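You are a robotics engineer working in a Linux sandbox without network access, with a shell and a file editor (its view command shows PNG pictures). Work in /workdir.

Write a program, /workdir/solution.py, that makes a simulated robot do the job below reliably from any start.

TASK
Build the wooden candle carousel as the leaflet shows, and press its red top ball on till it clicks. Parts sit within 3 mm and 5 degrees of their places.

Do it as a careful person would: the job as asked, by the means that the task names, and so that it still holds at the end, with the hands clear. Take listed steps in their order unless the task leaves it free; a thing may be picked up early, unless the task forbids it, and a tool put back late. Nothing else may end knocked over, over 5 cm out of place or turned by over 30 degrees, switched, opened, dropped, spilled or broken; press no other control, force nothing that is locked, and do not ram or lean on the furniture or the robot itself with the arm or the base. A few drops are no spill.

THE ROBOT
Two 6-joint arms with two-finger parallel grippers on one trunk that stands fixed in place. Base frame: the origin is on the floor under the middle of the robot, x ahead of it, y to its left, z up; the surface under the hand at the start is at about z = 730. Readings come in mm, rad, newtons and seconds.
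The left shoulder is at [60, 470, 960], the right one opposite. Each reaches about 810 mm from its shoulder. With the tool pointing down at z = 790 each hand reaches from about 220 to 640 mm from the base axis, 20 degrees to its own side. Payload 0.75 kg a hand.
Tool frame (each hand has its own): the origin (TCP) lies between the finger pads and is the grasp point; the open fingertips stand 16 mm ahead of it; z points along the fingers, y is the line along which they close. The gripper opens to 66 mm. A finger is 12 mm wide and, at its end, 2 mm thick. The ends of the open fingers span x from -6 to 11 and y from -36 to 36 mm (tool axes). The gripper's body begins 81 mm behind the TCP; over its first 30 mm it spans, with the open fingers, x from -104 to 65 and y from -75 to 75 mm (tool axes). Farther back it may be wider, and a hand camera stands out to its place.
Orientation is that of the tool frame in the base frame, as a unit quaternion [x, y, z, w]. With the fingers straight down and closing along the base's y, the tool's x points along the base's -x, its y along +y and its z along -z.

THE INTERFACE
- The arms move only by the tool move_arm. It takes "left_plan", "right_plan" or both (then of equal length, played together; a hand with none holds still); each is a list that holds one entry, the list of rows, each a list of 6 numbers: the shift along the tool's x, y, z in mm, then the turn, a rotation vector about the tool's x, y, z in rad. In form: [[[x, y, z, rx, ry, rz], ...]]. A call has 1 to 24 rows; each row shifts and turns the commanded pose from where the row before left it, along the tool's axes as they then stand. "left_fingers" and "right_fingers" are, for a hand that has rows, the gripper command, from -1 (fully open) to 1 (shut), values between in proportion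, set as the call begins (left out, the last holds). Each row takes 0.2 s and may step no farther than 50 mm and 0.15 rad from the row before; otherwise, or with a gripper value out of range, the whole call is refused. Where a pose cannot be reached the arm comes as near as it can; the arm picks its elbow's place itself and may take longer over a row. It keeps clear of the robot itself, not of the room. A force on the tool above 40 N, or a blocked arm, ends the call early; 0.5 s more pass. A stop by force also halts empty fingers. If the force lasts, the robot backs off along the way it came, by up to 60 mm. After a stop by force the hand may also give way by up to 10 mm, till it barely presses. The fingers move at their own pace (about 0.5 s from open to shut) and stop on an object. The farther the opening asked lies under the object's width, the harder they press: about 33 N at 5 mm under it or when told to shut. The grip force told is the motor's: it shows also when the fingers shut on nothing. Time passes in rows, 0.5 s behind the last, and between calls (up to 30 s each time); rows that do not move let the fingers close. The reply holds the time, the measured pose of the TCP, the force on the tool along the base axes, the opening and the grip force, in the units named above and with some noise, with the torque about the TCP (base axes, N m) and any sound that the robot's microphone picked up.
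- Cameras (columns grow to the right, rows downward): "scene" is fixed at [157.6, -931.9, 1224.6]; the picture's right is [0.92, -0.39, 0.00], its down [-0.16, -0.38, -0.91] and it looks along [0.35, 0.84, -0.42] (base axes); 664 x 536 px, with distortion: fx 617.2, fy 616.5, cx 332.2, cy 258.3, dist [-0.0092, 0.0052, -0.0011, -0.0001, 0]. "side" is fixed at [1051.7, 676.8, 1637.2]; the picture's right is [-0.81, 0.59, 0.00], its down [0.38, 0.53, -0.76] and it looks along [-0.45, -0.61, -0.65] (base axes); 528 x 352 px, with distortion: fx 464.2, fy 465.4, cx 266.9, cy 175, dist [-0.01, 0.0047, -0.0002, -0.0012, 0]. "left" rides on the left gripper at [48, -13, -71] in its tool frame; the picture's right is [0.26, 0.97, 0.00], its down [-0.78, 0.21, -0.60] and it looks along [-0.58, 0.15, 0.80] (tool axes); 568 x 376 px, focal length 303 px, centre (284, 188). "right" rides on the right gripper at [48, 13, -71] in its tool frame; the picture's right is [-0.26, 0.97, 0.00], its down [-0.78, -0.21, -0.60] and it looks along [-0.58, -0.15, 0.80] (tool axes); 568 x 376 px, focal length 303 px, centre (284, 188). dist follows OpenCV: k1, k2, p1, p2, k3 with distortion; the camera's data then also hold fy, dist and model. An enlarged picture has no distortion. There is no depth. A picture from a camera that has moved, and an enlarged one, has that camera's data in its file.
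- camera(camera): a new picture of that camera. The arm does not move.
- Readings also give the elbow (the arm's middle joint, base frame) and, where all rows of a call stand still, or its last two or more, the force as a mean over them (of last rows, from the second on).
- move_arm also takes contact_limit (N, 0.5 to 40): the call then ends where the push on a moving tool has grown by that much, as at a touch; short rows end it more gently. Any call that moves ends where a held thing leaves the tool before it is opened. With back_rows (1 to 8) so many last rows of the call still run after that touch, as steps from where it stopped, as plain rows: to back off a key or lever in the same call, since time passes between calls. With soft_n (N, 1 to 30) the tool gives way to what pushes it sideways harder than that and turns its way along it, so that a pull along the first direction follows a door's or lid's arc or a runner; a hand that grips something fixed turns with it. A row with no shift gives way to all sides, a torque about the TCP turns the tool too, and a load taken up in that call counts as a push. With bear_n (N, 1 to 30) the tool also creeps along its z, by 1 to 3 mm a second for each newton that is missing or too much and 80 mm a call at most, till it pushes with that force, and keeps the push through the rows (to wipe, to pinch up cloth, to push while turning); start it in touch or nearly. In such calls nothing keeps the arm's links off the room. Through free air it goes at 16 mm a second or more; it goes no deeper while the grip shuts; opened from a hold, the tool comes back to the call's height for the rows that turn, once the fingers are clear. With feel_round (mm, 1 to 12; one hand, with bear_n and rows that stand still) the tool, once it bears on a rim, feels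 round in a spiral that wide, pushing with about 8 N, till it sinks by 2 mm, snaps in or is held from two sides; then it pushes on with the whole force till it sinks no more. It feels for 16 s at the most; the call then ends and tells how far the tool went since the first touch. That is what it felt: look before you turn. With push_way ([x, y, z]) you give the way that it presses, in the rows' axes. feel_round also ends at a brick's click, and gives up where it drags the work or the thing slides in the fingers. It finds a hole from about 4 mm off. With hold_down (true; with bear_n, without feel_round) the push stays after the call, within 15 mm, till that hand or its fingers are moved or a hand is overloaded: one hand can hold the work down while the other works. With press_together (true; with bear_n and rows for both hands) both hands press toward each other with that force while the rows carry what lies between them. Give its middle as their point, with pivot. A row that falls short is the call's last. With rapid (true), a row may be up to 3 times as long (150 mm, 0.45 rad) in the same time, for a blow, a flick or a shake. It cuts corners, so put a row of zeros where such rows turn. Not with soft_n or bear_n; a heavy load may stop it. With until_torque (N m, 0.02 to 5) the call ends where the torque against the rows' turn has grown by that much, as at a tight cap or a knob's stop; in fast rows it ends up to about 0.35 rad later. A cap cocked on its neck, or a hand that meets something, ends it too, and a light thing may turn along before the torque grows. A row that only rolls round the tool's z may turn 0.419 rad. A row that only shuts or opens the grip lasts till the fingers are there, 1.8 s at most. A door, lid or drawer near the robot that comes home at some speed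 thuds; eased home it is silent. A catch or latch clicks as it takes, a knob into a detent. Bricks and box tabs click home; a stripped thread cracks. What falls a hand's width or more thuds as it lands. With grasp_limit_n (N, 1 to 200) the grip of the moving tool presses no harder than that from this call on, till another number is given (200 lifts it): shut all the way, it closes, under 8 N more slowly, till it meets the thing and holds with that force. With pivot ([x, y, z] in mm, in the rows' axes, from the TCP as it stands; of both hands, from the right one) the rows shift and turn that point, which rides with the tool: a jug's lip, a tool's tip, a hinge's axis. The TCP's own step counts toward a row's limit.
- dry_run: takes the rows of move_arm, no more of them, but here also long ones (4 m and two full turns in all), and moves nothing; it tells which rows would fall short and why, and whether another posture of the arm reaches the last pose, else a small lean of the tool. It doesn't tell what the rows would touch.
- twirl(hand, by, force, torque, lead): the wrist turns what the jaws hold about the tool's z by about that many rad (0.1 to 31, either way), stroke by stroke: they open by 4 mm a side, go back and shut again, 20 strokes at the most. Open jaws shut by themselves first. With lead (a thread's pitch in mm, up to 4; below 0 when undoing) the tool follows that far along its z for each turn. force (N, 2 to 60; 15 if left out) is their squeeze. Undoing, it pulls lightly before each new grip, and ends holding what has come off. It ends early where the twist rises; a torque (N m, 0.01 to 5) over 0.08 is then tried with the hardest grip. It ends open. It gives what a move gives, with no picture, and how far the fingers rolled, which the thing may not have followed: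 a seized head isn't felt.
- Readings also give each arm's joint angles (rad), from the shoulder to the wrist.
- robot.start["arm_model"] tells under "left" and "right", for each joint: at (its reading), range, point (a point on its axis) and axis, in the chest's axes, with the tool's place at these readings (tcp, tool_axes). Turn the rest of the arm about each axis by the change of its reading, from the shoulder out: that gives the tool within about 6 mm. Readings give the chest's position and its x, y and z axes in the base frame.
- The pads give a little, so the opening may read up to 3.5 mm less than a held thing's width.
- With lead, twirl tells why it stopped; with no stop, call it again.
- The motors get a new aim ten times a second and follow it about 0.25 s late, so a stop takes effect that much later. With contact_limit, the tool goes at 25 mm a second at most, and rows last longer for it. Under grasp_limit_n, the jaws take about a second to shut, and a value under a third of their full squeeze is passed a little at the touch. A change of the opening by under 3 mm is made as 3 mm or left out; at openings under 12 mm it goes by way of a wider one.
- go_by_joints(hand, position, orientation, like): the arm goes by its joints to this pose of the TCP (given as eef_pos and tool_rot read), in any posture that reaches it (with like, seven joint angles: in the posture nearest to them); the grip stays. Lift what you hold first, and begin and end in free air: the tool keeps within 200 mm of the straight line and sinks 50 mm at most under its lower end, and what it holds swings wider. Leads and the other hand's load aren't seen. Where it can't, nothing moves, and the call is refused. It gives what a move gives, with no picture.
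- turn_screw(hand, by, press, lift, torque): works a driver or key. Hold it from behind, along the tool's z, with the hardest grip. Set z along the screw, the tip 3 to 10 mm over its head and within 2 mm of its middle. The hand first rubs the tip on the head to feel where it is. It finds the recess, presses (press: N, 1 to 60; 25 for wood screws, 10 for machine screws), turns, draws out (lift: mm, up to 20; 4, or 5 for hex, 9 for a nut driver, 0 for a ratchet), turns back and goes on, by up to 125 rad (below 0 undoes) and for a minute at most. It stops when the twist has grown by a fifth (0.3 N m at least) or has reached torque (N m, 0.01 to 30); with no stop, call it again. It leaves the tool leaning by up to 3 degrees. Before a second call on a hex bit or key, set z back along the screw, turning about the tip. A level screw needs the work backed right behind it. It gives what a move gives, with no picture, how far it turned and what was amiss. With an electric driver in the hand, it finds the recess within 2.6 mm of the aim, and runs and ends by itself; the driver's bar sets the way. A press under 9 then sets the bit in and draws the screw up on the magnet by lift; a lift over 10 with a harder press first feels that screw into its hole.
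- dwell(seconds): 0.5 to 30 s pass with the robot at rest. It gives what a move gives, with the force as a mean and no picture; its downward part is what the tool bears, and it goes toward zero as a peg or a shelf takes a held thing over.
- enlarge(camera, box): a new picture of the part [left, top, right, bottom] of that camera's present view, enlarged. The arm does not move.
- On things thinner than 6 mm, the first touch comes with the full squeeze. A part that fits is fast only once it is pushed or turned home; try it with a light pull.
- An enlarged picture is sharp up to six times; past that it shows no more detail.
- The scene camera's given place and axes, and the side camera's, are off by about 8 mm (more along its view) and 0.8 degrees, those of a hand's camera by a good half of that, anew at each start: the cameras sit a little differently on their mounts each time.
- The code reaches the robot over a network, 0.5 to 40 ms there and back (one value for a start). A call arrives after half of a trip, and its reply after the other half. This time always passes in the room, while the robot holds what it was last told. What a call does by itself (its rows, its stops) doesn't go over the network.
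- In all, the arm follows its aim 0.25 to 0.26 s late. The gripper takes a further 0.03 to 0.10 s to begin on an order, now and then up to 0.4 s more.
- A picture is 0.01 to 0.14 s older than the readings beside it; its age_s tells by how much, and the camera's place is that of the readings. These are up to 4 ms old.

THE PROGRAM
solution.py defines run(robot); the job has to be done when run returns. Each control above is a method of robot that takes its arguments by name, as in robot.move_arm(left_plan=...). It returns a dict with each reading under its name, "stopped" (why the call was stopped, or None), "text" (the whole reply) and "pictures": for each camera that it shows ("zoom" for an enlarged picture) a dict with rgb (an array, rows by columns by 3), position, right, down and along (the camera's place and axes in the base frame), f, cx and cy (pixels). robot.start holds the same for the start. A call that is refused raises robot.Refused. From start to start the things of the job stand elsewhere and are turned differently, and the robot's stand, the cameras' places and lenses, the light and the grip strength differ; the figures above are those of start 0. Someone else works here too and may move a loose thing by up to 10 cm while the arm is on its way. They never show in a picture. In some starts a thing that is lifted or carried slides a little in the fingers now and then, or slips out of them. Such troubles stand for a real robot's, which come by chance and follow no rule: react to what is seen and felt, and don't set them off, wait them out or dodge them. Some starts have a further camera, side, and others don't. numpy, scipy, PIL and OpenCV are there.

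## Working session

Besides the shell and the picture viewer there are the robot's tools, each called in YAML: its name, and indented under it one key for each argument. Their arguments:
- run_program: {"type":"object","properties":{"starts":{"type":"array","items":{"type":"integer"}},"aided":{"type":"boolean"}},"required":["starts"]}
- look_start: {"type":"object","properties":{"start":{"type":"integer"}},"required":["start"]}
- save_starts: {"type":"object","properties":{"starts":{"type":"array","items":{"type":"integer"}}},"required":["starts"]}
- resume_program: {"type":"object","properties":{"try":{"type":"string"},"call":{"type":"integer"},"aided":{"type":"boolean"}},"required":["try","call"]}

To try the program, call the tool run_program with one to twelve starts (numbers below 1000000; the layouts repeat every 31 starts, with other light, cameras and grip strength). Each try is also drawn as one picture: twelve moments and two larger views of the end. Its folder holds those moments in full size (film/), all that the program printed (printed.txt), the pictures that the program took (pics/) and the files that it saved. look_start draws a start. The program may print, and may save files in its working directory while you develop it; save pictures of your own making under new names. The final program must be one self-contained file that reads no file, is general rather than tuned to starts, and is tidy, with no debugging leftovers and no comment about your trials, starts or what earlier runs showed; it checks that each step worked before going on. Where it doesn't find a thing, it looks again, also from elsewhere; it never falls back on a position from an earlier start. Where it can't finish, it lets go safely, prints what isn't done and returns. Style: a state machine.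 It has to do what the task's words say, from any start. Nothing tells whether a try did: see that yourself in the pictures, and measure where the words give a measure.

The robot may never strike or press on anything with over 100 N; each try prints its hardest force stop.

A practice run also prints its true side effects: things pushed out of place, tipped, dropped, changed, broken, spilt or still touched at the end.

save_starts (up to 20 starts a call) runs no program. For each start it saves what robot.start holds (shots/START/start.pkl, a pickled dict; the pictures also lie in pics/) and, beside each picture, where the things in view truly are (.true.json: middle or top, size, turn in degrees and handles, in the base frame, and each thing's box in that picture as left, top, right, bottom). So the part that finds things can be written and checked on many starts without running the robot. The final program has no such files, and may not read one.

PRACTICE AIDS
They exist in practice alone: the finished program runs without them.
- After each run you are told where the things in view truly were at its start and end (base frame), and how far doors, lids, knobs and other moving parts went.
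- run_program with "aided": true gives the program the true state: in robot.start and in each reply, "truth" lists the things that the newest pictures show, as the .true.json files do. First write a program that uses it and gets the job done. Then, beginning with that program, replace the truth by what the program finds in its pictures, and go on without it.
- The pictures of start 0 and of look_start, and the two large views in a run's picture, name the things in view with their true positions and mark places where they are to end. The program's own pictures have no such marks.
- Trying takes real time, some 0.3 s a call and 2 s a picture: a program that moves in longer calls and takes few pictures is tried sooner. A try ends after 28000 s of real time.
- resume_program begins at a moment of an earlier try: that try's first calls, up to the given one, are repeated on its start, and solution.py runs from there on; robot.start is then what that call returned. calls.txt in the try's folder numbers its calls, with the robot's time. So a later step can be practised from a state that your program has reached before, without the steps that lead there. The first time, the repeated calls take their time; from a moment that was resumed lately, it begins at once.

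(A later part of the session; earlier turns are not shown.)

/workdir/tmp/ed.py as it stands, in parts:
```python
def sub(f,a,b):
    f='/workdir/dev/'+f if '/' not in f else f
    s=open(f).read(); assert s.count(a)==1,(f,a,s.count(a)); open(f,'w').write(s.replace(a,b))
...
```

```bash
cd /workdir && cat dev/f_space.py dev/g_room.py dev/h_search.py
```

```text
# ---------------------------------------------------------------- free space

REST = np.array([0.0, -0.75, 1.85, 0.0, 1.5, 0.0])
ROBOT_STAND = np.column_stack(grid(np.arange(0, 161, 20), np.arange(-600, 601, 20), [790, 835]))
# Far from the fingertips the hand's place is less sure, so a gap there counts for less.
SURENESS = 1 / (1 + np.r_[np.linalg.norm(HAND_SPHERES[:, :3] - TIP * Z, axis=1), [250] * (len(RADII) - len(HAND_SPHERES))] / 100)


class Space:
    """The room as it stands, for one arm to move in."""

    def __init__(self, room, arm, without=(), mind_other_arm=True):
        self.room, self.arm = room, arm
        other = room.other(arm)
        bodies = [b for b in room.bodies() if b is not arm.held and b not in without]
        self.cloud = cKDTree(np.vstack([apply(b.T, b.shape.skin) for b in bodies] + [ROBOT_STAND]))
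        self.spheres = other.spheres() if mind_other_arm else np.c_[other.points(REST, OPEN), RADII]

    def gaps(self, points, radii):
        """How far spheres lie from the things, the table and the other arm."""
        flat, radii = points.reshape(-1, 3), np.broadcast_to(radii, points.shape[:-1]).ravel()
        gap = np.minimum(self.cloud.query(flat, distance_upper_bound=90)[0], flat[:, 2] - self.room.floor(flat, radii))
        near = cdist(flat, self.spheres[-16:, :3]).min(1) < 260
        if near.any():
            gap[near] = np.minimum(gap[near], (cdist(flat[near], self.spheres[:, :3]) - self.spheres[:, 3]).min(1))
        return (gap - radii).reshape(points.shape[:-1])

    def clearance(self, q, width, load=None):
        """The least gap (mm) round the arm, and round the points of a load in its tool's frame, in each posture."""
        points = self.arm.points(q, width)
        gap = (self.gaps(points, RADII) * SURENESS).min(-1)
        bracket, forearm = points[..., len(HAND_SPHERES) - 14:len(HAND_SPHERES) - 4, None, :], points[..., None, -9:-5, :]
        gap = np.minimum(gap, np.linalg.norm(bracket - forearm, axis=-1).min((-1, -2)) - 48)
        if load is not None:
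            gap = np.minimum(gap, self.gaps(apply(self.arm.touch_up @ self.arm.model(q, self.arm.errors), load), 2.0).min(-1))
        return gap

    def route(self, goal, width, margin=12.0):
        """Postures that lead from the arm's present one to the goal with room to spare."""
        arm = self.arm
        load = None if arm.held is None else apply(arm.grip, arm.held.shape.skin[::4])
        nodes = [arm.q, goal, REST]
        for q in (arm.q, goal, (arm.q + goal) / 2):
            T = arm.model(q, arm.errors)
            nodes += [q + lift * np.array([0, -1, bend, 0, 0, 0]) for lift in (0.15, 0.35, 0.6) for bend in (0, 1)]
            nodes += [arm.solve(shifted(T, d)) for d in (50 * Z, 110 * Z, -60 * T[:3, 2], 60 * (Z - T[:3, 2]))]
        nodes = np.array(nodes[:2] + [q for q in nodes[2:] if np.isfinite(arm.strain(q))])
        gaps = self.clearance(nodes, width, load)
        keep = (gaps > margin) | (np.arange(len(nodes)) < 2)
        nodes, needs = nodes[keep], np.minimum(gaps[keep] - 1.0, margin)
        places = arm.model(nodes, arm.errors)[:, :3, 3]
        lengths = np.maximum(cdist(places, places), 300 * cdist(nodes, nodes, "chebyshev")) + 25
        clear = set()
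        while True:
            total, previous = dijkstra(lengths, indices=0, return_predecessors=True)
            if np.isinf(total[1]):
                raise Setback(f"no free way for the {arm.hand} arm")
            chain_back = [1]
            while chain_back[-1]:
                chain_back.append(previous[chain_back[-1]])
            for a, b in zip(chain_back[1:], chain_back):
                share = np.linspace(0, 1, int(lengths[a, b] / 10))
                need = np.minimum(np.minimum(needs[a] + 0.1 * share * lengths[a, b], needs[b] + 0.1 * (1 - share) * lengths[a, b]), margin)
                if (a, b) not in clear and np.any(self.clearance(nodes[a] + np.outer(share, nodes[b] - nodes[a]), width, load) < need):
                    lengths[a, b] = lengths[b, a] = np.inf
                    break
                clear.add((a, b))
            else:
                stops = nodes[chain_back[::-1]]
                return np.vstack([np.linspace(a, b, 12)[1:] for a, b in zip(stops, stops[1:])])


# ---------------------------------------------------------------- the room

FINGERS = {side: finger_shape(side) for side in (-1, 1)}
FURNITURE = {"stand tray": (-20, -252, 0), "rack tray": (-20, 252, 0), "leaflet": (172, 191, 0)}   # beside the base
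SIGHT = unit([0, -0.27, 1])          # the direction in a hand's camera that the fingers leave free
FLAT = np.array([1, 1, 1e-3])        # spreads of a thing that stands on the table: shifts, and turns
UPRIGHT = np.array([1e-4, 1e-4, 1])


class Room:
    """What is known of the things and the cameras, and the looking that keeps it up to date."""

    def __init__(self, robot):
        self.robot = robot
        self.arms = [Arm(robot, hand) for hand in HANDS]
        self.fixed = [Body(name, None, picture_pose(picture))
                      for name, picture in robot.start["pictures"].items() if name not in HANDS]
        self.base, self.furniture, self.parts = None, {}, []
        self.unexplored = True                         # till the parts are found, the hands stay high

    def other(self, arm):
        return self.arms[1 - self.arms.index(arm)]

    def bodies(self):
        """Everything known, with what is held placed by its hand."""
        for arm in self.arms:
            if arm.held is not None:
                arm.held.T = arm.tool @ arm.grip
        return [self.base, *self.furniture.values(), *self.parts]

    def built(self, kind):
        """The built-in things of a kind."""
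        return [self.base] if kind == "base" else [part for part in self.parts if part.name == kind and part.place]

    def riders(self, host):
        """The built-in parts that move with a thing."""
        direct = [part for part in self.parts if part.place and part.place.host == host.name]
        return direct + [rider for part in direct for rider in self.riders(part)]

    def spin(self, host, angle):
        """Notes that a thing has turned about its axis."""
        Prior(host, 0, 0, riders=self.riders(host)).put(host.T @ spin(angle))

    def seat(self, place):
        """The pose of a part in this place."""
        return self.built(place.host)[0].T @ place.T

    def floor(self, points, margin=0.0):
        """The height of the table or the tray under each point."""
        height = np.full(len(points), TABLE)
        for name in ("stand tray", "rack tray"):
            local = abs(apply(inv(self.furniture[name].T), points))
            height[np.maximum(local[:, 0] - 150, local[:, 1] - 130) < margin + 1] += TRAY_TOP
        height[np.linalg.norm((points - self.base.p)[:, :2], axis=1) < 90] += BASE_TOP
        return height

    def travel(self, arm, goal, width=None, without=()):
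        """Takes an arm to a posture by a free way."""
        options = {} if width is None else arm.opening(width)
        arm.touch_up = np.eye(4)
        path = Space(self, arm, without).route(goal, max(arm.width, width or 0))
        arm.follow(path, 44.0 if arm.held is None else 32.0, **options)

    # ---- pictures

    def shoot(self, camera, middle=None, radius=None):
        """A view from a camera: all that it sees, or enlarged round a point."""
        lens = self.robot.start["pictures"][camera.name]
        at = half = np.array(lens["rgb"].shape[1::-1]) / 2
        if middle is not None:
            local = apply(inv(camera.T), middle)
            whole, half = 2 * half, half * np.clip(lens["f"] * radius / local[2] / half[1], 1 / 6, 1)
            at = np.clip([lens["cx"], lens["cy"]] + lens["f"] * local[:2] / local[2], half, whole - half)
        box = np.r_[at - half, at + half].round().astype(int).tolist()
        picture = self.robot.enlarge(camera=camera.name, box=box)["pictures"]["zoom"]
        return View(picture, camera, np.vstack([arm.spheres() for arm in self.arms]))

    def in_sight(self, eye, points, spheres, bodies):
        """The share of the points that no sphere and no body hides from an eye."""
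        rays, to = points - eye, spheres[:, :3] - eye
        along = np.clip(rays @ to.T / np.sum(rays ** 2, 1)[:, None], 0, 1)
        apart = np.linalg.norm(along[..., None] * rays[:, None] - to, axis=2) - spheres[:, 3]
        hidden = (apart[:, np.linalg.norm(to, axis=1) > 25] < 1).any(1)
        for body in bodies:
            back = inv(body.T)
            hidden |= body.shape.hides(apply(back, eye), apply(back, points), 1.0)
        return 1 - hidden.mean()

    def fixed_views(self, middle, radius, points, without=()):
        """Enlarged views, and priors, from those fixed cameras that can see enough of the points."""
        spheres = np.vstack([arm.spheres() for arm in self.arms])
        bodies = [b for b in self.bodies() if b not in without]
        views, priors = [], []
        for fixed in self.fixed:
            lens, local = self.robot.start["pictures"][fixed.name], apply(inv(fixed.T), middle)
            framed = np.all(abs(lens["f"] * local[:2] / local[2]) < [lens["cx"], lens["cy"]])
            if framed and self.in_sight(fixed.p, points, spheres, bodies) > 0.4:
                camera = Body(fixed.name, None, fixed.T)
                views.append(self.shoot(camera, middle, radius))
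                priors.append(Prior(camera, 0.4, 0.002, self.base.p))
        return views, priors

    def viewpoints(self, arm, target, distances, elevations):
        """Postures in which the arm's camera looks at a target; with the eye's place and the strain of each."""
        distance, elevation, azimuth, roll = grid(distances, np.multiply(elevations, DEG), np.arange(24) * 15 * DEG, np.arange(8) * 45 * DEG)
        eyes = target + polar(distance * np.cos(elevation), azimuth, distance * np.sin(elevation))
        R = axis_turn(2, azimuth) @ axis_turn(1, -np.pi / 2 - elevation) @ axis_turn(2, roll) @ swing(SIGHT, Z)
        q = arm.solve(pose(eyes, R) @ inv(arm.mount))
        strain = arm.strain(q)
        keep = np.isfinite(strain)
        return q[keep], eyes[keep], strain[keep]

    # ---- getting to know the room

    def find_mount(self, arm):
        """Finds where a hand's camera sits, from the outlines of the fingers."""
        camera = Body(arm.hand, None, arm.mount)
        prior = Prior(camera, 4.5, 0.008)
        for width in (OPEN, 24, OPEN):
            if abs(arm.width - width) > 2:
                arm.fingers(width, 3)
            view = View(self.robot.camera(camera=arm.hand)["pictures"][arm.hand], camera)
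            fingers = [Body("finger", shape, pose(side * arm.width / 2 * Y)) for side, shape in FINGERS.items()]
            if camera.spread is None:
                hunt([view], fingers, prior, fingers, 3000)
            refine([view], fingers, [prior], fingers, (10, 6, 3))
            prior = Prior(camera, 0, 0)
            prior.root = np.linalg.cholesky(camera.spread * 2)
        arm.mount = camera.T
        return agreement([view], fingers, fingers)[0]

    def find_base(self, camera):
        """Finds the base, the trays and the leaflet with a fixed camera, and tells how well they agree."""
        guess = np.array([480, -70, TABLE])
        self.base = Body("base", SHAPES["base"], pose(guess))
        self.furniture = {name: Body(name, SHAPES[name], pose(guess + at)) for name, at in FURNITURE.items()}
        bodies, given = self.bodies(), camera.T.copy()
        wide = self.shoot(camera)
        hunt([wide], bodies, Prior(camera, [70, 90, 4], [0.005, 0.005, 0.04], guess), draws=8000)
        hunt([wide], [self.base], Prior(camera, [10, 10, 2], [0.003, 0.003, 0.03], guess))
        fit = self.place_camera(camera)
        step, about = step_between(camera.T, given, camera.p) * [1, 1, 0, 0, 0, 1], camera.p
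        for body in [camera] + bodies:
            body.T = nudged(body.T, step, about)
        return fit

    def place_camera(self, camera):
        """Fits a fixed camera to the base, and tells how well it agrees."""
        close, bodies = self.shoot(camera, self.base.middle, 125), self.bodies()
        for shift, tilt in (([12, 12, 45], 0.016), ([2, 2, 25], 0.016)):
            prior = Prior(camera, shift, tilt, self.base.p, camera.T[:3, :3])
            hunt([close], [self.base], prior, bodies, 4000)
            refine([close], [self.base], [prior], bodies, (10, 5, 3))
        return agreement([close], [self.base], bodies)[0]

    def fixed_survey(self):
        """Views of the whole table from the fixed cameras."""
        return [self.shoot(camera, apply(self.base.T, [20, y, 40]), 210) for camera in self.fixed for y in (-260, 0, 260)]

    def place_furniture(self, views):
        bodies = self.bodies()
        for body in self.furniture.values():
            hunt(views, [body], Prior(body, 9 * FLAT, 0.025 * UPRIGHT), bodies)
        self.adjust(views)

    def adjust(self, views):
        """Fits the cameras of the views, the furniture and the loose parts together."""
        bodies = self.bodies()
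        priors = [Prior(camera, 3, 0.006, self.base.p) for camera in dict.fromkeys(view.camera for view in views)]
        priors += [Prior(body, 4, 0.015) if name == "leaflet" else Prior(body, 4 * FLAT, 0.015 * UPRIGHT)
                   for name, body in self.furniture.items()]
        refine(views, bodies, priors + [Prior(part, 1.5, 0.03) for part in self.parts], bodies, (6, 3, 3))

    def overlook(self, arm, target):
        """Takes a hand high over a place, in a new posture, and returns its views from there."""
        q, eyes, cost = self.viewpoints(arm, target, [300, 380], [50, 65, 80])
        cost += (eyes[:, 2] < 1020) * 10 + 0.1 * abs(q - arm.q).max(1)
        for earlier in arm.outlooks:
            cost += 1.5 * np.exp(-np.sum(((q - earlier) / [0.5, 1, 1, 0.7, 1, 1.5]) ** 2, 1))
        space = Space(self, arm)
        for k in np.argsort(cost)[:200]:
            if arm.points(q[k], OPEN)[:, 2].min() > 945 and space.clearance(q[k], OPEN) > 15:
                self.travel(arm, q[k], OPEN)
                break
        arm.outlooks.append(arm.q)
        prior, bodies = arm.camera(), self.bodies()
        views = [self.shoot(prior.body), self.shoot(prior.body, target, 140)]
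        hunt(views[:1], bodies, prior, bodies, 4000)
        refine(views, bodies, [prior], bodies, (8, 5, 3, 3))
        self.fit = agreement(views[:1], bodies, bodies)[0]
        if self.fit < 0.4:
            return []
        arm.sighted(prior)
        return views


# ---------------------------------------------------------------- finding the parts

def stood(x, y, z, angle=0.0):
    return pose((x, y, z), axis_turn(2, angle))


# The holders on the trays, the larger of two like-coloured kinds first.
HOLDERS = {
    "turntable": ("stand tray", [stood(90, -75, 9, 60 * DEG)]),
    "post": ("stand tray", [stood(-45, y, 9.4) for y in (80, 0, -80)]),
    "frame": ("stand tray", [stood(62, 52, 16)]),
    "vane": ("rack tray", [stood(x, 104, 24.6, -90 * DEG) for x in range(-115, 116, 46)]),
    "tree": ("rack tray", [stood(45, -100, 8), stood(45, -45, 8), stood(105, -72, 8)]),
    "hub": ("rack tray", [stood(-95, -72, 8, 30 * DEG)]),
    "candle": ("stand tray", [stood(-110, y, 8) for y in (80, 0, -80)]),
    "ball": ("rack tray", [stood(-20, -72, 8)]),
}
# A part's telling paint, the spot that shows it, the turns that repeat its shape, and where down is as it may lie.
LOOKS = {
    "turntable": (WHITE, (0, 0, 16), 3, [(0, 0, -1), (0.4, 0, -1), (1, 0, 0.22)]),
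    "post": (PALE, (0, 0, 72), 0, [(1, 0, 0)]),
    "frame": (PALE, (0, 0, 6), 3, [(0, 0, -1), (0, 0, 1)]),
    "vane": (PALE, (68, 0, 5), 1, [(0, -0.2, 1), (0.15, 0.45, -0.9), (0.1, 0, -1), (0, 0.9, -0.4), (0, -1, 0.3)]),
    "tree": (GREEN, (0, 0, 28), 0, [(0, 0, -1), (1, 0, -0.6), (1, 0, 0.1)]),
    "hub": (RED, (0, 0, 11), 6, [(0, 0, -1), (0, 0, 1)]),
    "candle": (RED, (0, 0, 33), 0, [(0, 0, -1), (1, 0, 0)]),
    "ball": (RED, (0, 0, 18), 0, [(0, 0, -1), (1, 0, -0.2)]),
}
FOUND, SURE = 0.5, 0.68              # shares of a part's edges that the pictures bear out


class Search:
    """Looks in a set of views for the parts whose places are not known."""

    def __init__(self, room, views):
        self.room, self.views = room, views

    def missing(self):
        return [kind for kind, (_, holders) in HOLDERS.items()
                for _ in range(len(holders) - sum(part.name == kind for part in self.room.parts))]

    def check_holders(self):
        for kind, (tray, holders) in HOLDERS.items():
            for holder in holders:
                if kind in self.missing():
                    _, fit, part = self.try_poses(kind, [[self.room.furniture[tray].T @ holder]], 1.5, 0.02)
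                    if fit > FOUND:
                        self.room.parts.append(part)

    def run(self):
        """Adds what it finds to the room, and returns the kinds that are still missing."""
        self.check_holders()
        self.room.adjust(self.views)
        for kind in self.missing():
            found = []
            for spot in self.spots(kind):
                worth, fit, part = self.try_poses(kind, self.lying(kind, spot), [6, 6, 4], 0.14)
                found += [(worth, part)] * int(fit > FOUND)
                if fit > SURE:
                    break
            if found:
                self.room.parts.append(max(found, key=first)[1])
        return self.missing()

    def spots(self, kind):
        """The likeliest points over the table at which the views show a kind's paint and no known thing."""
        paint = LOOKS[kind][0]
        axes = np.arange(160, 860, 4.0), np.arange(-680, 560, 4.0), TABLE + np.arange(6, 60, 8.0)
        points = np.column_stack(grid(*axes))
        shown, seen = np.zeros((2, len(self.views), len(points)), np.float32)
        for k, view in enumerate(self.views):
            row, col, seen[k] = view.cell(*view.project(points))
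            shown[k] = view.paint(paint)[row, col] * seen[k]
        some = np.flatnonzero(shown.sum(0) > np.maximum(0.25 * seen.sum(0), 1.2))
        shown, seen = shown[:, some], seen[:, some] > 0
        for body in self.room.bodies():
            back = inv(body.T)
            local = apply(back, points[some])
            alike = (WOOD if paint == PALE else paint) in body.shape.edges[:, 14]
            for k, view in enumerate(self.views):
                eye, ray = apply(back, view.camera.p), local[seen[k]]
                seen[k, seen[k]] = ~body.shape.hides(eye, ray + alike * 300 * unit(ray - eye), 1.5)
        score = np.zeros(len(points))
        score[some] = ((shown * seen).sum(0) / (seen.sum(0) + 1.5)) ** 3
        score = cv2.GaussianBlur(score.reshape([len(axis) for axis in axes]), (0, 0), 2.0).ravel()
        chosen = []
        while score.max() > 0.02 and len(chosen) < 4:
            chosen.append(points[np.argmax(score)])
            score[np.linalg.norm(points - chosen[-1], axis=1) < 25] = 0
        return chosen

    def lying(self, kind, point):
        """For each way in which a part may lie, its poses with its spot at a point."""
        _, spot, repeats, downs = LOOKS[kind]
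        poses = []
        for down in downs:
            level = repeats != 1 and down[0] == 0
            headings = np.arange(0, 360 / (repeats or 360) if level else 360, 20) * DEG
            lowest = self.room.floor(point[None])[0] + ((SHAPES[kind].skin - spot) @ unit(down)).max()
            at = np.r_[point[:2], max(lowest, point[2] - 5)]
            poses.append(pose(at, axis_turn(2, headings) @ swing(unit(down), -Z)) @ pose(-np.array(spot)))
        return poses

    def try_poses(self, kind, ways, shift, tilt):
        """Fits a new part from the poses of each way of lying, and returns the best: its worth, agreement and body."""
        room, part = self.room, Body(kind, SHAPES[kind], ways[0][0])
        near = [body for body in room.bodies() if np.linalg.norm(body.middle - part.middle) < body.shape.radius + 200]
        views, fits = self.best_views(part, near), []
        for poses in ways:
            ranked = []
            for part.T in poses:
                prior = Prior(part, shift, tilt, apply(part.T, LOOKS[kind][1]))
                ranked.append((hunt(views[:4], [part], prior, near, 240), part.T))
            for _, part.T in sorted(ranked, key=first, reverse=True)[:2]:
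                fit, length = self.settle(part, views, near, np.multiply(shift, 0.5), tilt)
                fits.append(((fit - 0.35) * length, fit * min(length / 150, 1), part.T))
        worth, fit, part.T = max(fits, key=first)
        self.room.note(kind, fit, part, fits)
        clash = any(body.shape.inside(apply(inv(body.T) @ part.T, part.shape.skin), -1).any(1).mean() > 0.1
                    for body in near if body in room.parts)
        return worth, fit * (not clash), part

    def best_views(self, part, near):
        """The sharpest view of a part from each camera that sees it, the best first."""
        best = {}
        for view in self.views:
            if view.covers(part):
                worth = Contour(view, part, near).span.sum()
                if worth > best.get(view.camera, (None, 30))[1]:
                    best[view.camera] = view, worth
        return [view for view, _ in sorted(best.values(), key=lambda entry: -entry[1])][:6]

    @staticmethod
    def settle(part, views, near, shift, tilt):
        """Fits a part closely, also in its other turns about its axis, and tells how well it agrees."""
        repeats = LOOKS[part.name][2]
        hunt(views, [part], Prior(part, shift, tilt * 0.7), near, 600)
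        refine(views, [part], [Prior(part, shift, tilt)], near, (5, 3))
        if repeats > 1:
            start, fits = part.T, []
            for angle in np.arange(0, 360 / repeats, 8) * DEG:
                part.T = start @ spin(angle)
                fits.append((agreement(views, [part], near)[0], angle))
            part.T = start @ spin(max(fits)[1])
            refine(views, [part], [Prior(part, 1, 0.05)], near, (5, 3))
        return agreement(views, [part], near)
```

```bash
cd /workdir && cat dev/i_plan.py dev/t9.py tmp/p1.py tmp/ed.py
```

```text
# ---------------------------------------------------------------- what goes where, and how it is held

class Place:
    """Where a part belongs: its pose on the thing that bears it, and how far it slides in."""

    def __init__(self, kind, host, T, depth):
        self.kind, self.host, self.T, self.depth = kind, host, T, depth


PLACES = ([Place("turntable", "base", stood(0, 0, 17.8, 60 * DEG), 10.2)]
          + [Place("tree", "turntable", pose(polar(PEG_RING, a, 17.8)), 7.2) for a in THIRDS]
          + [Place("post", "base", pose(polar(SOCKET_RING, a, 18.45)), 9.6) for a in THIRDS]
          + [Place("frame", "base", stood(0, 0, 152.9), 45.4)]
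          + [Place("candle", "base", pose(polar(CUP_RING, a + np.pi, 17)), 12) for a in THIRDS]
          + [Place("hub", "turntable", stood(0, 0, 153.8, -30 * DEG), 26.7)]
          + [Place("vane", "hub", spin(a) @ stood(SLOT_RING, 0, 18), 11) for a in SIXTHS]
          + [Place("ball", "turntable", stood(0, 0, 171.8), 8.7)])
HOVER, STAND_OFF, LIFT = 16.0, 42.0, 30.0      # over a place, short of a grasp, and out of a holder
PLAY = 12.0                                    # how much wider than a part the fingers open
HANDOVER_COST, TURNING_COST = 5.0, 2.0
ROTORS = {"turntable": 120 * DEG, "hub": 60 * DEG}      # what spins, and the turn that repeats it
ORIENTATIONS = Rotation.random(500, random_state=0).as_matrix()


class Grasps:
    """The ways to hold a kind of part: poses of the tool in its frame, apart from the turns that repeat its shape."""

    def __init__(self, kind, spots, tilts, reaches):
        """Each spot is (x, z, width, cost); the tips go past it by one of the reaches."""
        shape, repeats = SHAPES[kind], LOOKS[kind][2] or 24
        self.turns = spin(np.arange(repeats) * 2 * np.pi / repeats)
        round_spot = spots[0][0] == 0
        k, tilt, reach, offset, flip = grid(range(len(spots)), np.multiply(tilts, DEG), reaches,
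                                            np.arange(0, 360 / repeats, 15 if round_spot else 360) * DEG, [0] if round_spot else [0, np.pi])
        x, z, self.width, cost = np.array(spots, float)[k].T
        self.pad = np.column_stack([PAD_X + 0 * x, 0 * x, TIP - reach])
        self.T = spin(offset) @ pose(np.c_[x, 0 * x, z], axis_turn(1, np.pi + tilt)) @ spin(flip) @ pose(-self.pad)
        self.cost = cost + 0.25 * tilt ** 2 + 0.2 * (max(reaches) - reach)
        skin = cKDTree(shape.skin)
        for i, T in enumerate(self.T):
            for back, extra in ((0, 3), (10, PLAY), (20, PLAY), (35, PLAY)):
                points = apply(T, hand_points(self.width[i] + extra) - back * Z)
                if (skin.query(points)[0] - HAND_SPHERES[:, 3]).min() < 0.3:
                    self.cost[i] = np.inf
        keep = np.isfinite(self.cost)
        self.T, self.width, self.pad, self.cost = self.T[keep], self.width[keep], self.pad[keep], self.cost[keep]


TILTS = np.arange(-105, 106, 15)
GRASPS = {
    "turntable": Grasps("turntable", [(0, 135, 10, 0), (0, 90, 10, 0.2)], TILTS, [8]),
    "tree": Grasps("tree", [(0, 23.5, 20.2, 0), (0, 34.5, 16.4, 1.0)], TILTS, [6]),
    "post": Grasps("post", [(0, 126, 14.1, 0), (0, 72, 14.3, 0.3)], TILTS, [8, 4]),
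    "frame": Grasps("frame", [(27, 5, 15.8, 0), (37, 5, 15.8, 0.4)], TILTS, [5]),
    "candle": Grasps("candle", [(0, 50, 13.9, 0), (0, 32, 13.9, 0.5)], TILTS, [8, 4]),
    "hub": Grasps("hub", [(0, 10, 54, 0)], np.arange(-180, 180, 15), [6, 3]),
    "vane": Grasps("vane", [(21, 5, 12.2, 0), (4, 5, 12.2, 0.7)], np.arange(-180, 180, 15), [5, 2]),
    "ball": Grasps("ball", [(0, 21.4, 21.8, 0), (0, 6, 14.1, 2)], np.arange(-135, 136, 15), [6, 3]),
}


def crowding(gap):
    """The cost of working with so little room (mm)."""
    with np.errstate(divide="ignore"):
        return np.where(gap > 1.2, 4 / gap + 8 / gap ** 2, np.inf)


def work_cost(space, tools, widths, rise):
    """The cost of working at each pose of the tool, from which it also backs off and rises."""
    arm, shape = space.arm, tools.shape[:-2]
    tools, widths = tools.reshape(-1, 4, 4), np.broadcast_to(widths, shape).ravel()
    ways = [tools @ pose(-back * Z) for back in (0, 15, STAND_OFF)] + [shifted(tools, share * rise * Z) for share in (0.4, 1)]
    q = arm.solve(np.array(ways))
    cost = arm.strain(q).max(0)
    cost[~(abs(q - q[0]).max((0, 2)) < 0.8)] = np.inf
    gap = np.full(len(cost), np.inf)
    for width in np.unique(widths):
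        for postures, slack in zip(q, (0, 0.5, 3, 0, 1)):
            some = np.isfinite(cost) & (widths == width) & (gap > 1.2)
            if some.any():
                gap[some] = np.minimum(gap[some], space.clearance(postures[some], min(width + PLAY, OPEN)) - slack)
    return (cost + crowding(gap)).reshape(shape)


def best_stroke(room, rotor, angle):
    """How to turn a rotor by as much of an angle as one stroke can: the angle, and the hold on it or on a vane."""
    handles = [rotor] + (room.built("vane") if rotor.name == "hub" else [])
    best = (np.inf, 0, None)
    for arm in room.arms:
        fixed = Space(room, arm, [rotor, *room.riders(rotor)], False)
        for part in handles:
            grasps = GRASPS[part.name]
            tools = part.T @ grasps.turns @ grasps.T[:, None]
            costs = work_cost(Space(room, arm, [part], False), tools, grasps.width[:, None], 0) + grasps.cost[:, None]
            i, k = np.unravel_index(np.argsort(costs, None)[:min(150, np.isfinite(costs).sum())], costs.shape)
            cost, before = costs[i, k], arm.solve(tools[i, k])
            for share in (0.25, 0.5, 0.75, 1) if len(i) else ():
                turned = nudged(tools[i, k], np.r_[0, 0, 0, rotor.up * angle * share], rotor.p)
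                q = arm.solve(turned)
                cost = np.where(abs(q - before).max(1) < 0.9, np.maximum(cost, work_cost(fixed, turned, grasps.width[i], 0)), np.inf)
                before, n = q, np.argmin(cost)
                best = min(best, (cost[n] + 8 * (1 - share), angle * share, Hold(arm, part, i[n], k[n])), key=first)
    return best[1:]


class Hold:
    """One hand's grasp on a part."""

    def __init__(self, arm, part, i, k):
        grasps = GRASPS[part.name]
        self.arm, self.part, self.index = arm, part, i
        self.T, self.width, self.pad = grasps.turns[k] @ grasps.T[i], grasps.width[i], grasps.pad[i]

    @property
    def tool(self):
        return self.part.T @ self.T


class Planner:
    """Chooses hands, grasps and places for one kind of part, as the room stands."""

    def __init__(self, room, kind, may_turn=False):
        self.room, self.kind, self.grasps = room, kind, GRASPS[kind]
        self.places = [place for place in PLACES if place.kind == kind and all(part.place is not place for part in room.parts)]
        self.spaces = {arm: Space(room, arm, [a.held for a in room.arms], False) for arm in room.arms}
        self.offers = {}
        host, angles = room.built(self.places[0].host)[0], [0.0]
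        if may_turn and kind in ("tree", "vane"):
            angles += list(np.array([-1, 1, -0.5, 0.5]) * ROTORS[host.name])
        costs = {arm: [] for arm in room.arms}
        for angle in angles:
            room.spin(host, angle)
            for arm in room.arms:
                extra = TURNING_COST * (angle != 0) + TURNING_COST * (0 < abs(angle) < 0.9 * max(angles))
                costs[arm].append(self.seat_costs(arm, self.grasps.T, self.grasps.width).min((1, 2)) + extra)
            room.spin(host, -angle)
        # For each hand and grasp: the cost of building the part in, and the rotor's turn that this needs.
        self.final = {arm: np.min(costs[arm], 0) + self.grasps.cost for arm in room.arms}
        self.angle = {arm: np.take(angles, np.argmin(costs[arm], 0)) for arm in room.arms}

    def seat_costs(self, arm, grasps, widths):
        """For each grasp, place and turn, the cost of building the part in."""
        seats = np.array([self.room.seat(place) for place in self.places])
        space = Space(self.room, arm, [a.held for a in self.room.arms], False)
        tools = seats[:, None] @ self.grasps.turns @ grasps[:, None, None]
        return work_cost(space, tools, widths[:, None, None], self.places[0].depth + HOVER)

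    def best_seat(self, arm):
        """For the part in this hand: the cost, the place, and the part's turn in it."""
        costs = self.seat_costs(arm, inv(arm.grip)[None], np.array([arm.hold.width]))[0]
        j, k = np.unravel_index(np.argmin(costs), costs.shape)
        return costs[j, k], self.places[j], self.grasps.turns[k]

    def best_pick(self, parts, spurned=()):
        """The cheapest way to get one of the parts to a place: its cost, the first hold, and the rotor's turn."""
        best, starts = (np.inf, None, 0), {}
        for part in parts:
            tools = part.T @ self.grasps.turns @ self.grasps.T[:, None]
            for arm in self.room.arms:
                costs = work_cost(Space(self.room, arm, [part], False), tools, self.grasps.width[:, None], LIFT)
                for tool in spurned:
                    costs += 5 * (abs(tools - tool) * [1, 1, 1, 0.01] < 0.4).all((-1, -2))
                for i, k in enumerate(costs.argmin(1)):
                    hold = Hold(arm, part, i, k)
                    best = min(best, (costs[i, k] + self.final[arm][i], hold, self.angle[arm][i]), key=first)
                    starts[arm, i] = min(starts.get((arm, i), (np.inf,)), (costs[i, k] + self.grasps.cost[i], hold), key=first)
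        cost, hold, _, onward = self.best_handover([start for start in starts.values() if start[0] < np.inf], best[0])
        return best if hold is None else (cost, hold, self.angle[onward.arm][onward.index])

    def best_handover(self, starts, limit):
        """The cheapest way under a limit from one of the holds, each with its cost, by way of the other hand.

        Returns the cost, the first hold, the posture in which it offers the part, and the second hold."""
        best, tries = (limit, None, None, None), 0
        pairs = [(cost + HANDOVER_COST + final, hold, j) for cost, hold in starts
                 for j, final in enumerate(self.final[self.room.other(hold.arm)]) if final < np.inf]
        for cost, hold, j in sorted(pairs, key=first):
            if cost + 2.5 > best[0] or tries > (10 if best[1] else 80):
                break
            poses = inv(hold.T) @ self.grasps.turns @ self.grasps.T[j]
            gaps = self.hand_gaps(hold.width + 6, poses, min(self.grasps.width[j] + PLAY, OPEN))
            ks = [k for k in np.argsort(-gaps)[:8] if gaps[k] > 1.2]
            if ks and cost + 1 + crowding(gaps.max()) < best[0]:
                tries += 1
                extra, q, n = self.meeting(hold, poses[ks], crowding(gaps[ks]))
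                best = min(best, (cost + extra, hold, q, Hold(self.room.other(hold.arm), hold.part, j, ks[n])), key=first)
        return best

    @staticmethod
    def hand_gaps(width, poses, other_width):
        """The least gap between a hand and another at each pose in its frame, also as either one backs off."""
        gaps, own = np.full(len(poses), np.inf), hand_points(width)
        for own_back, back in ((0, 0), (0, 15), (0, STAND_OFF), (15, 0), (STAND_OFF, 0)):
            for k in np.flatnonzero(gaps > 1.2):
                apart = cdist(apply(poses[k], hand_points(other_width) - back * Z), own - own_back * Z)
                gaps[k] = min(gaps[k], (apart - HAND_SPHERES[:, 3] - HAND_SPHERES[:, 3:]).min() - (own_back + back) / 12)
        return gaps

    def meeting(self, hold, takes, extra):
        """The cost of the best posture in which to offer a part, that posture, and which of the taker's poses suits it."""
        giver, taker = hold.arm, self.room.other(hold.arm)
        if giver not in self.offers:
            spots = self.room.base.p + np.column_stack(grid([-140, -70], [-130, 0, 130], [110, 180, 290]))
            offers = (pose(spots[:, None], ORIENTATIONS) @ pose(-TIP * Z)).reshape(-1, 4, 4)
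            cost = work_cost(self.spaces[giver], offers, 20, 0) + (offers[:, 2, 3] - TABLE) / 250
            self.offers[giver] = offers[cost < 3.5], cost[cost < 3.5]
        offers, cost = self.offers[giver]
        tools = offers[:, None] @ takes
        cost = cost[:, None] + extra
        guess = cost + taker.strain(taker.solve(tools))
        m, n = np.unravel_index(np.argsort(guess, None)[:min(80, np.isfinite(guess).sum())], guess.shape)
        if not len(m):
            return np.inf, None, 0
        q, limbs = giver.solve(offers[m]), slice(len(HAND_SPHERES) - 14, None)
        apart = np.linalg.norm(giver.points(q, 30)[:, limbs, None] - taker.points(taker.solve(tools[m, n]), 30)[:, None, limbs], axis=-1)
        gap = np.minimum((apart - RADII[limbs, None] - RADII[limbs]).min((1, 2)),
                         self.spaces[giver].clearance(q, 30, apply(inv(hold.T), hold.part.shape.skin[::6])))
        total = cost[m, n] + work_cost(self.spaces[taker], tools[m, n], 20, 0) + crowding((gap - 8) / 2)
        k = np.argmin(total)
        return total[k], q[k], n[k]


def run(robot):
    import pickle,time
    np.set_printoptions(suppress=True,linewidth=200,precision=2)
    out=open('log.txt','w');P=lambda *a:print(*a,file=out,flush=True)
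    room=Room(robot)
    for arm in room.arms:
        P(arm.hand,'mount %.2f'%room.find_mount(arm))
    for arm in room.arms: arm.follow(np.linspace(arm.q,REST,10))
    t=time.time();P('base %.2f'%room.find_base(room.fixed[0]),room.base.p,round(heading(room.base.T)/DEG,2),[c.name for c in room.fixed],'%.1fs'%(time.time()-t))
    for c in room.fixed[1:]: P('side %.2f'%room.place_camera(c))
    views=room.fixed_survey()
    room.place_furniture(views);P([(b.name,apply(inv(room.base.T),b.p).round(1).tolist(),round(float(heading(inv(room.base.T)@b.T)/DEG),1)) for b in room.furniture.values()])
    for arm,s in zip(room.arms,(1,-1)):
        for at in ([-20,180,0],[90,300,0],[-110,300,0],[60,60,0]):
            t=time.time();e0=arm.errors.copy()
            v=room.overlook(arm,apply(room.base.T,np.array(at)*[1,s,1]));views+=v
            pred=arm.model(arm.q,e0);T=arm.tool
            P(arm.hand,'fit %.2f'%room.fit,'miss',step_between(pred,T,T[:3,3])*[1,1,1,1e3,1e3,1e3],'%.1fs'%(time.time()-t))
        P(arm.errors*np.r_[[1e3]*6,1,1,1,[1e3]*3,1,1,1,[1e3]*3])
        room.travel(arm,REST,OPEN)
    room.adjust(views);P([(b.name,apply(inv(room.base.T),b.p).round(1).tolist(),round(float(heading(inv(room.base.T)@b.T)/DEG),1)) for b in room.furniture.values()])
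    cams=list(dict.fromkeys(v.camera for v in views))
    pickle.dump(dict(views=[(cams.index(v.camera),v.rgb.round().astype(np.uint8),v.f,v.centre,v.screen.astype(np.float16)) for v in views],cams=[(c.name,c.T) for c in cams],bodies=[(b.name,b.T) for b in room.bodies()],
        arms=[(a.errors,a.doubt,a.mount,a.q) for a in room.arms]),open('log.pkl','wb'))
from devtools import *
t=time.time();g=load(*ALL);globals().update(g)
def tilt(T): return int(round(np.arctan2(np.hypot(T[0,2],T[1,2]),-T[2,2])/DEG))*(1 if T[2,0]>0 else -1)
def off(room,r): return wrap(heading(inv(room.seat(r.place))@r.T),ROTORS[r.name])
def turn_by(room,r,a):
    txt=''
    for _ in range(4):
        if abs(a)<0.02: break
        d,h=best_stroke(room,r,a)
        if h is None: return txt+'!noturn'
        room.spin(r,d);a-=d;txt+='@%s%d'%(h.arm.hand[0].upper(),round(d/DEG))
    return txt
for s in map(int,sys.argv[1].split(',')):
    room,_=room_from(g,s);B=[Body(n,SHAPES[n],T) for n,T in pickle.load(open(f'tmp/layout{s}.pkl','rb'))]
    room.base=B[0];room.furniture={b.name:b for b in B[1:4]};room.parts=B[4:]
    for a in room.arms: a.q=REST.copy()
    out=[];t=time.time();last=None
    for place in PLACES:
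        txt='' if place.kind==last else '| '+place.kind[:2]+' ';last=place.kind
        if place.kind in('post','ball'):
            r=room.built('turntable' if place.kind=='post' else 'hub')[0];txt+=turn_by(room,r,-off(room,r))
        loose=[p for p in room.parts if p.name==place.kind and not p.place]
        pl=Planner(room,place.kind,True);cost,hold,angle=pl.best_pick(loose)
        if angle and np.isfinite(cost):
            txt+=turn_by(room,room.built(place.host)[0],angle);pl=Planner(room,place.kind);cost,hold,_=pl.best_pick(loose)
        if np.isinf(cost):
            out.append(txt+'FAIL');loose[0].place=pl.places[0];loose[0].T=room.seat(pl.places[0]);continue
        arm=hold.arm;arm.hold=hold;txt+='%s%d'%(arm.hand[0].upper(),tilt(hold.T));pl=Planner(room,place.kind)
        c,pc,turnT=pl.best_seat(arm);h=pl.best_handover([(0,hold)],c)
        if h[1]:
            arm.hold=None;arm=h[3].arm;arm.hold=h[3];txt+='>%d'%tilt(h[3].T);c,pc,turnT=pl.best_seat(arm)
        if np.isinf(c): txt+='!seat'
        arm.hold=None;hold.part.place=pc;hold.part.T=room.seat(pc);out.append(txt+'(%.0f)'%cost)
    print(s,room.base.p[:2].round(),'%.0fs'%(time.time()-t),' '.join(out),flush=True)
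def sub(f,a,b):
    f='/workdir/dev/'+f if '/' not in f else f
    s=open(f).read(); assert s.count(a)==1,(f,a,s.count(a)); open(f,'w').write(s.replace(a,b))
def between(f,a,b,new):
    f='/workdir/dev/'+f if '/' not in f else f
    s=open(f).read(); assert s.count(a)==1,(f,a,s.count(a)); i=s.index(a); j=len(s) if b is None else s.index(b,i); open(f,'w').write(s[:i]+new+s[j:])
```

```bash
cd /workdir && python3 - <<'E'
import sys; sys.path.insert(0,'tmp')
from ed import *
sub('i_plan.py','HAND_SPHERES[:, 3:]).min()','HAND_SPHERES[:, 3:4]).min()')
E
(timeout 560 ./py tmp/p1.py 0,3,7 > tmp/p1a.txt 2>&1 &) ; timeout 560 ./py tmp/p1.py 12,17,19 > tmp/p1b.txt 2>&1; cat tmp/p1a.txt tmp/p1b.txt
```

```text
0 [ 535. -139.] 135s | tu R-15(0) | tr R45(2) R-45(3) @R120L-15>-75(11) | po R-15(0) R30(0) R45(1) | fr R-30(2) | ca R30(1) R30(1) R-75>-60(19) | hu R-15(2) | va L15>-60(11) L15>-60(12) @R-60L15>-60(12) L15>-60(12) @R-60L15>-60(12) FAIL | ba R-45(2)
3 [495.  -0.] 107s | tu R-30(0) | tr L30(1) L45(1) L90>-45(10) | po R-15(0) R45(0) R45(1) | fr R-45(2) | ca R30(1) R30(1) L-45(1) | hu L-30(2) | va L-15(1) L-30(1) L-30(2) @L-60L-15(1) L-30(3) @L-60L-15(1) | ba L30(2)
12 [439. -62.] 139s | tu R-15(0) | tr L30(1) L-45(1) @R-120L30(1) | po R-15(0) R30(0) R30(0) | fr R-30(2) | ca R30(0) R30(1) L-45(2) | hu R-15(1) | va L-30(1) L-30(1) L-45(2) @L60L30(1) L30(5) @R30L-30(3) | ba @L30L30(2)
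17 [529.  -2.] 90s | tu R-30(0) | tr L45(1) L-45(2) @R-60@R-60L30(1) | po R-15(0) R45(1) R45(1) | fr R-30(2) | ca R30(1) R45(1) R30>-60(11) | hu L-30(1) | va L-30(1) L-45(1) L-45(2) @L-60L-45(1) @L-60L-30(1) FAIL | ba L-45(2)
19 [558. -94.] 111s | tu R-15(0) | tr L-60(3) R45(4) @R120L-45(3) | po R-15(0) R30(0) R45(1) | fr R-30(2) | ca R30(1) R30(1) R30>-60(12) | hu R-30(2) | va L15>-60(11) L15>-60(12) L15>-60(14) L-165>-30(14) @R60L15>-60(12) FAIL | ba R-45(3)
```

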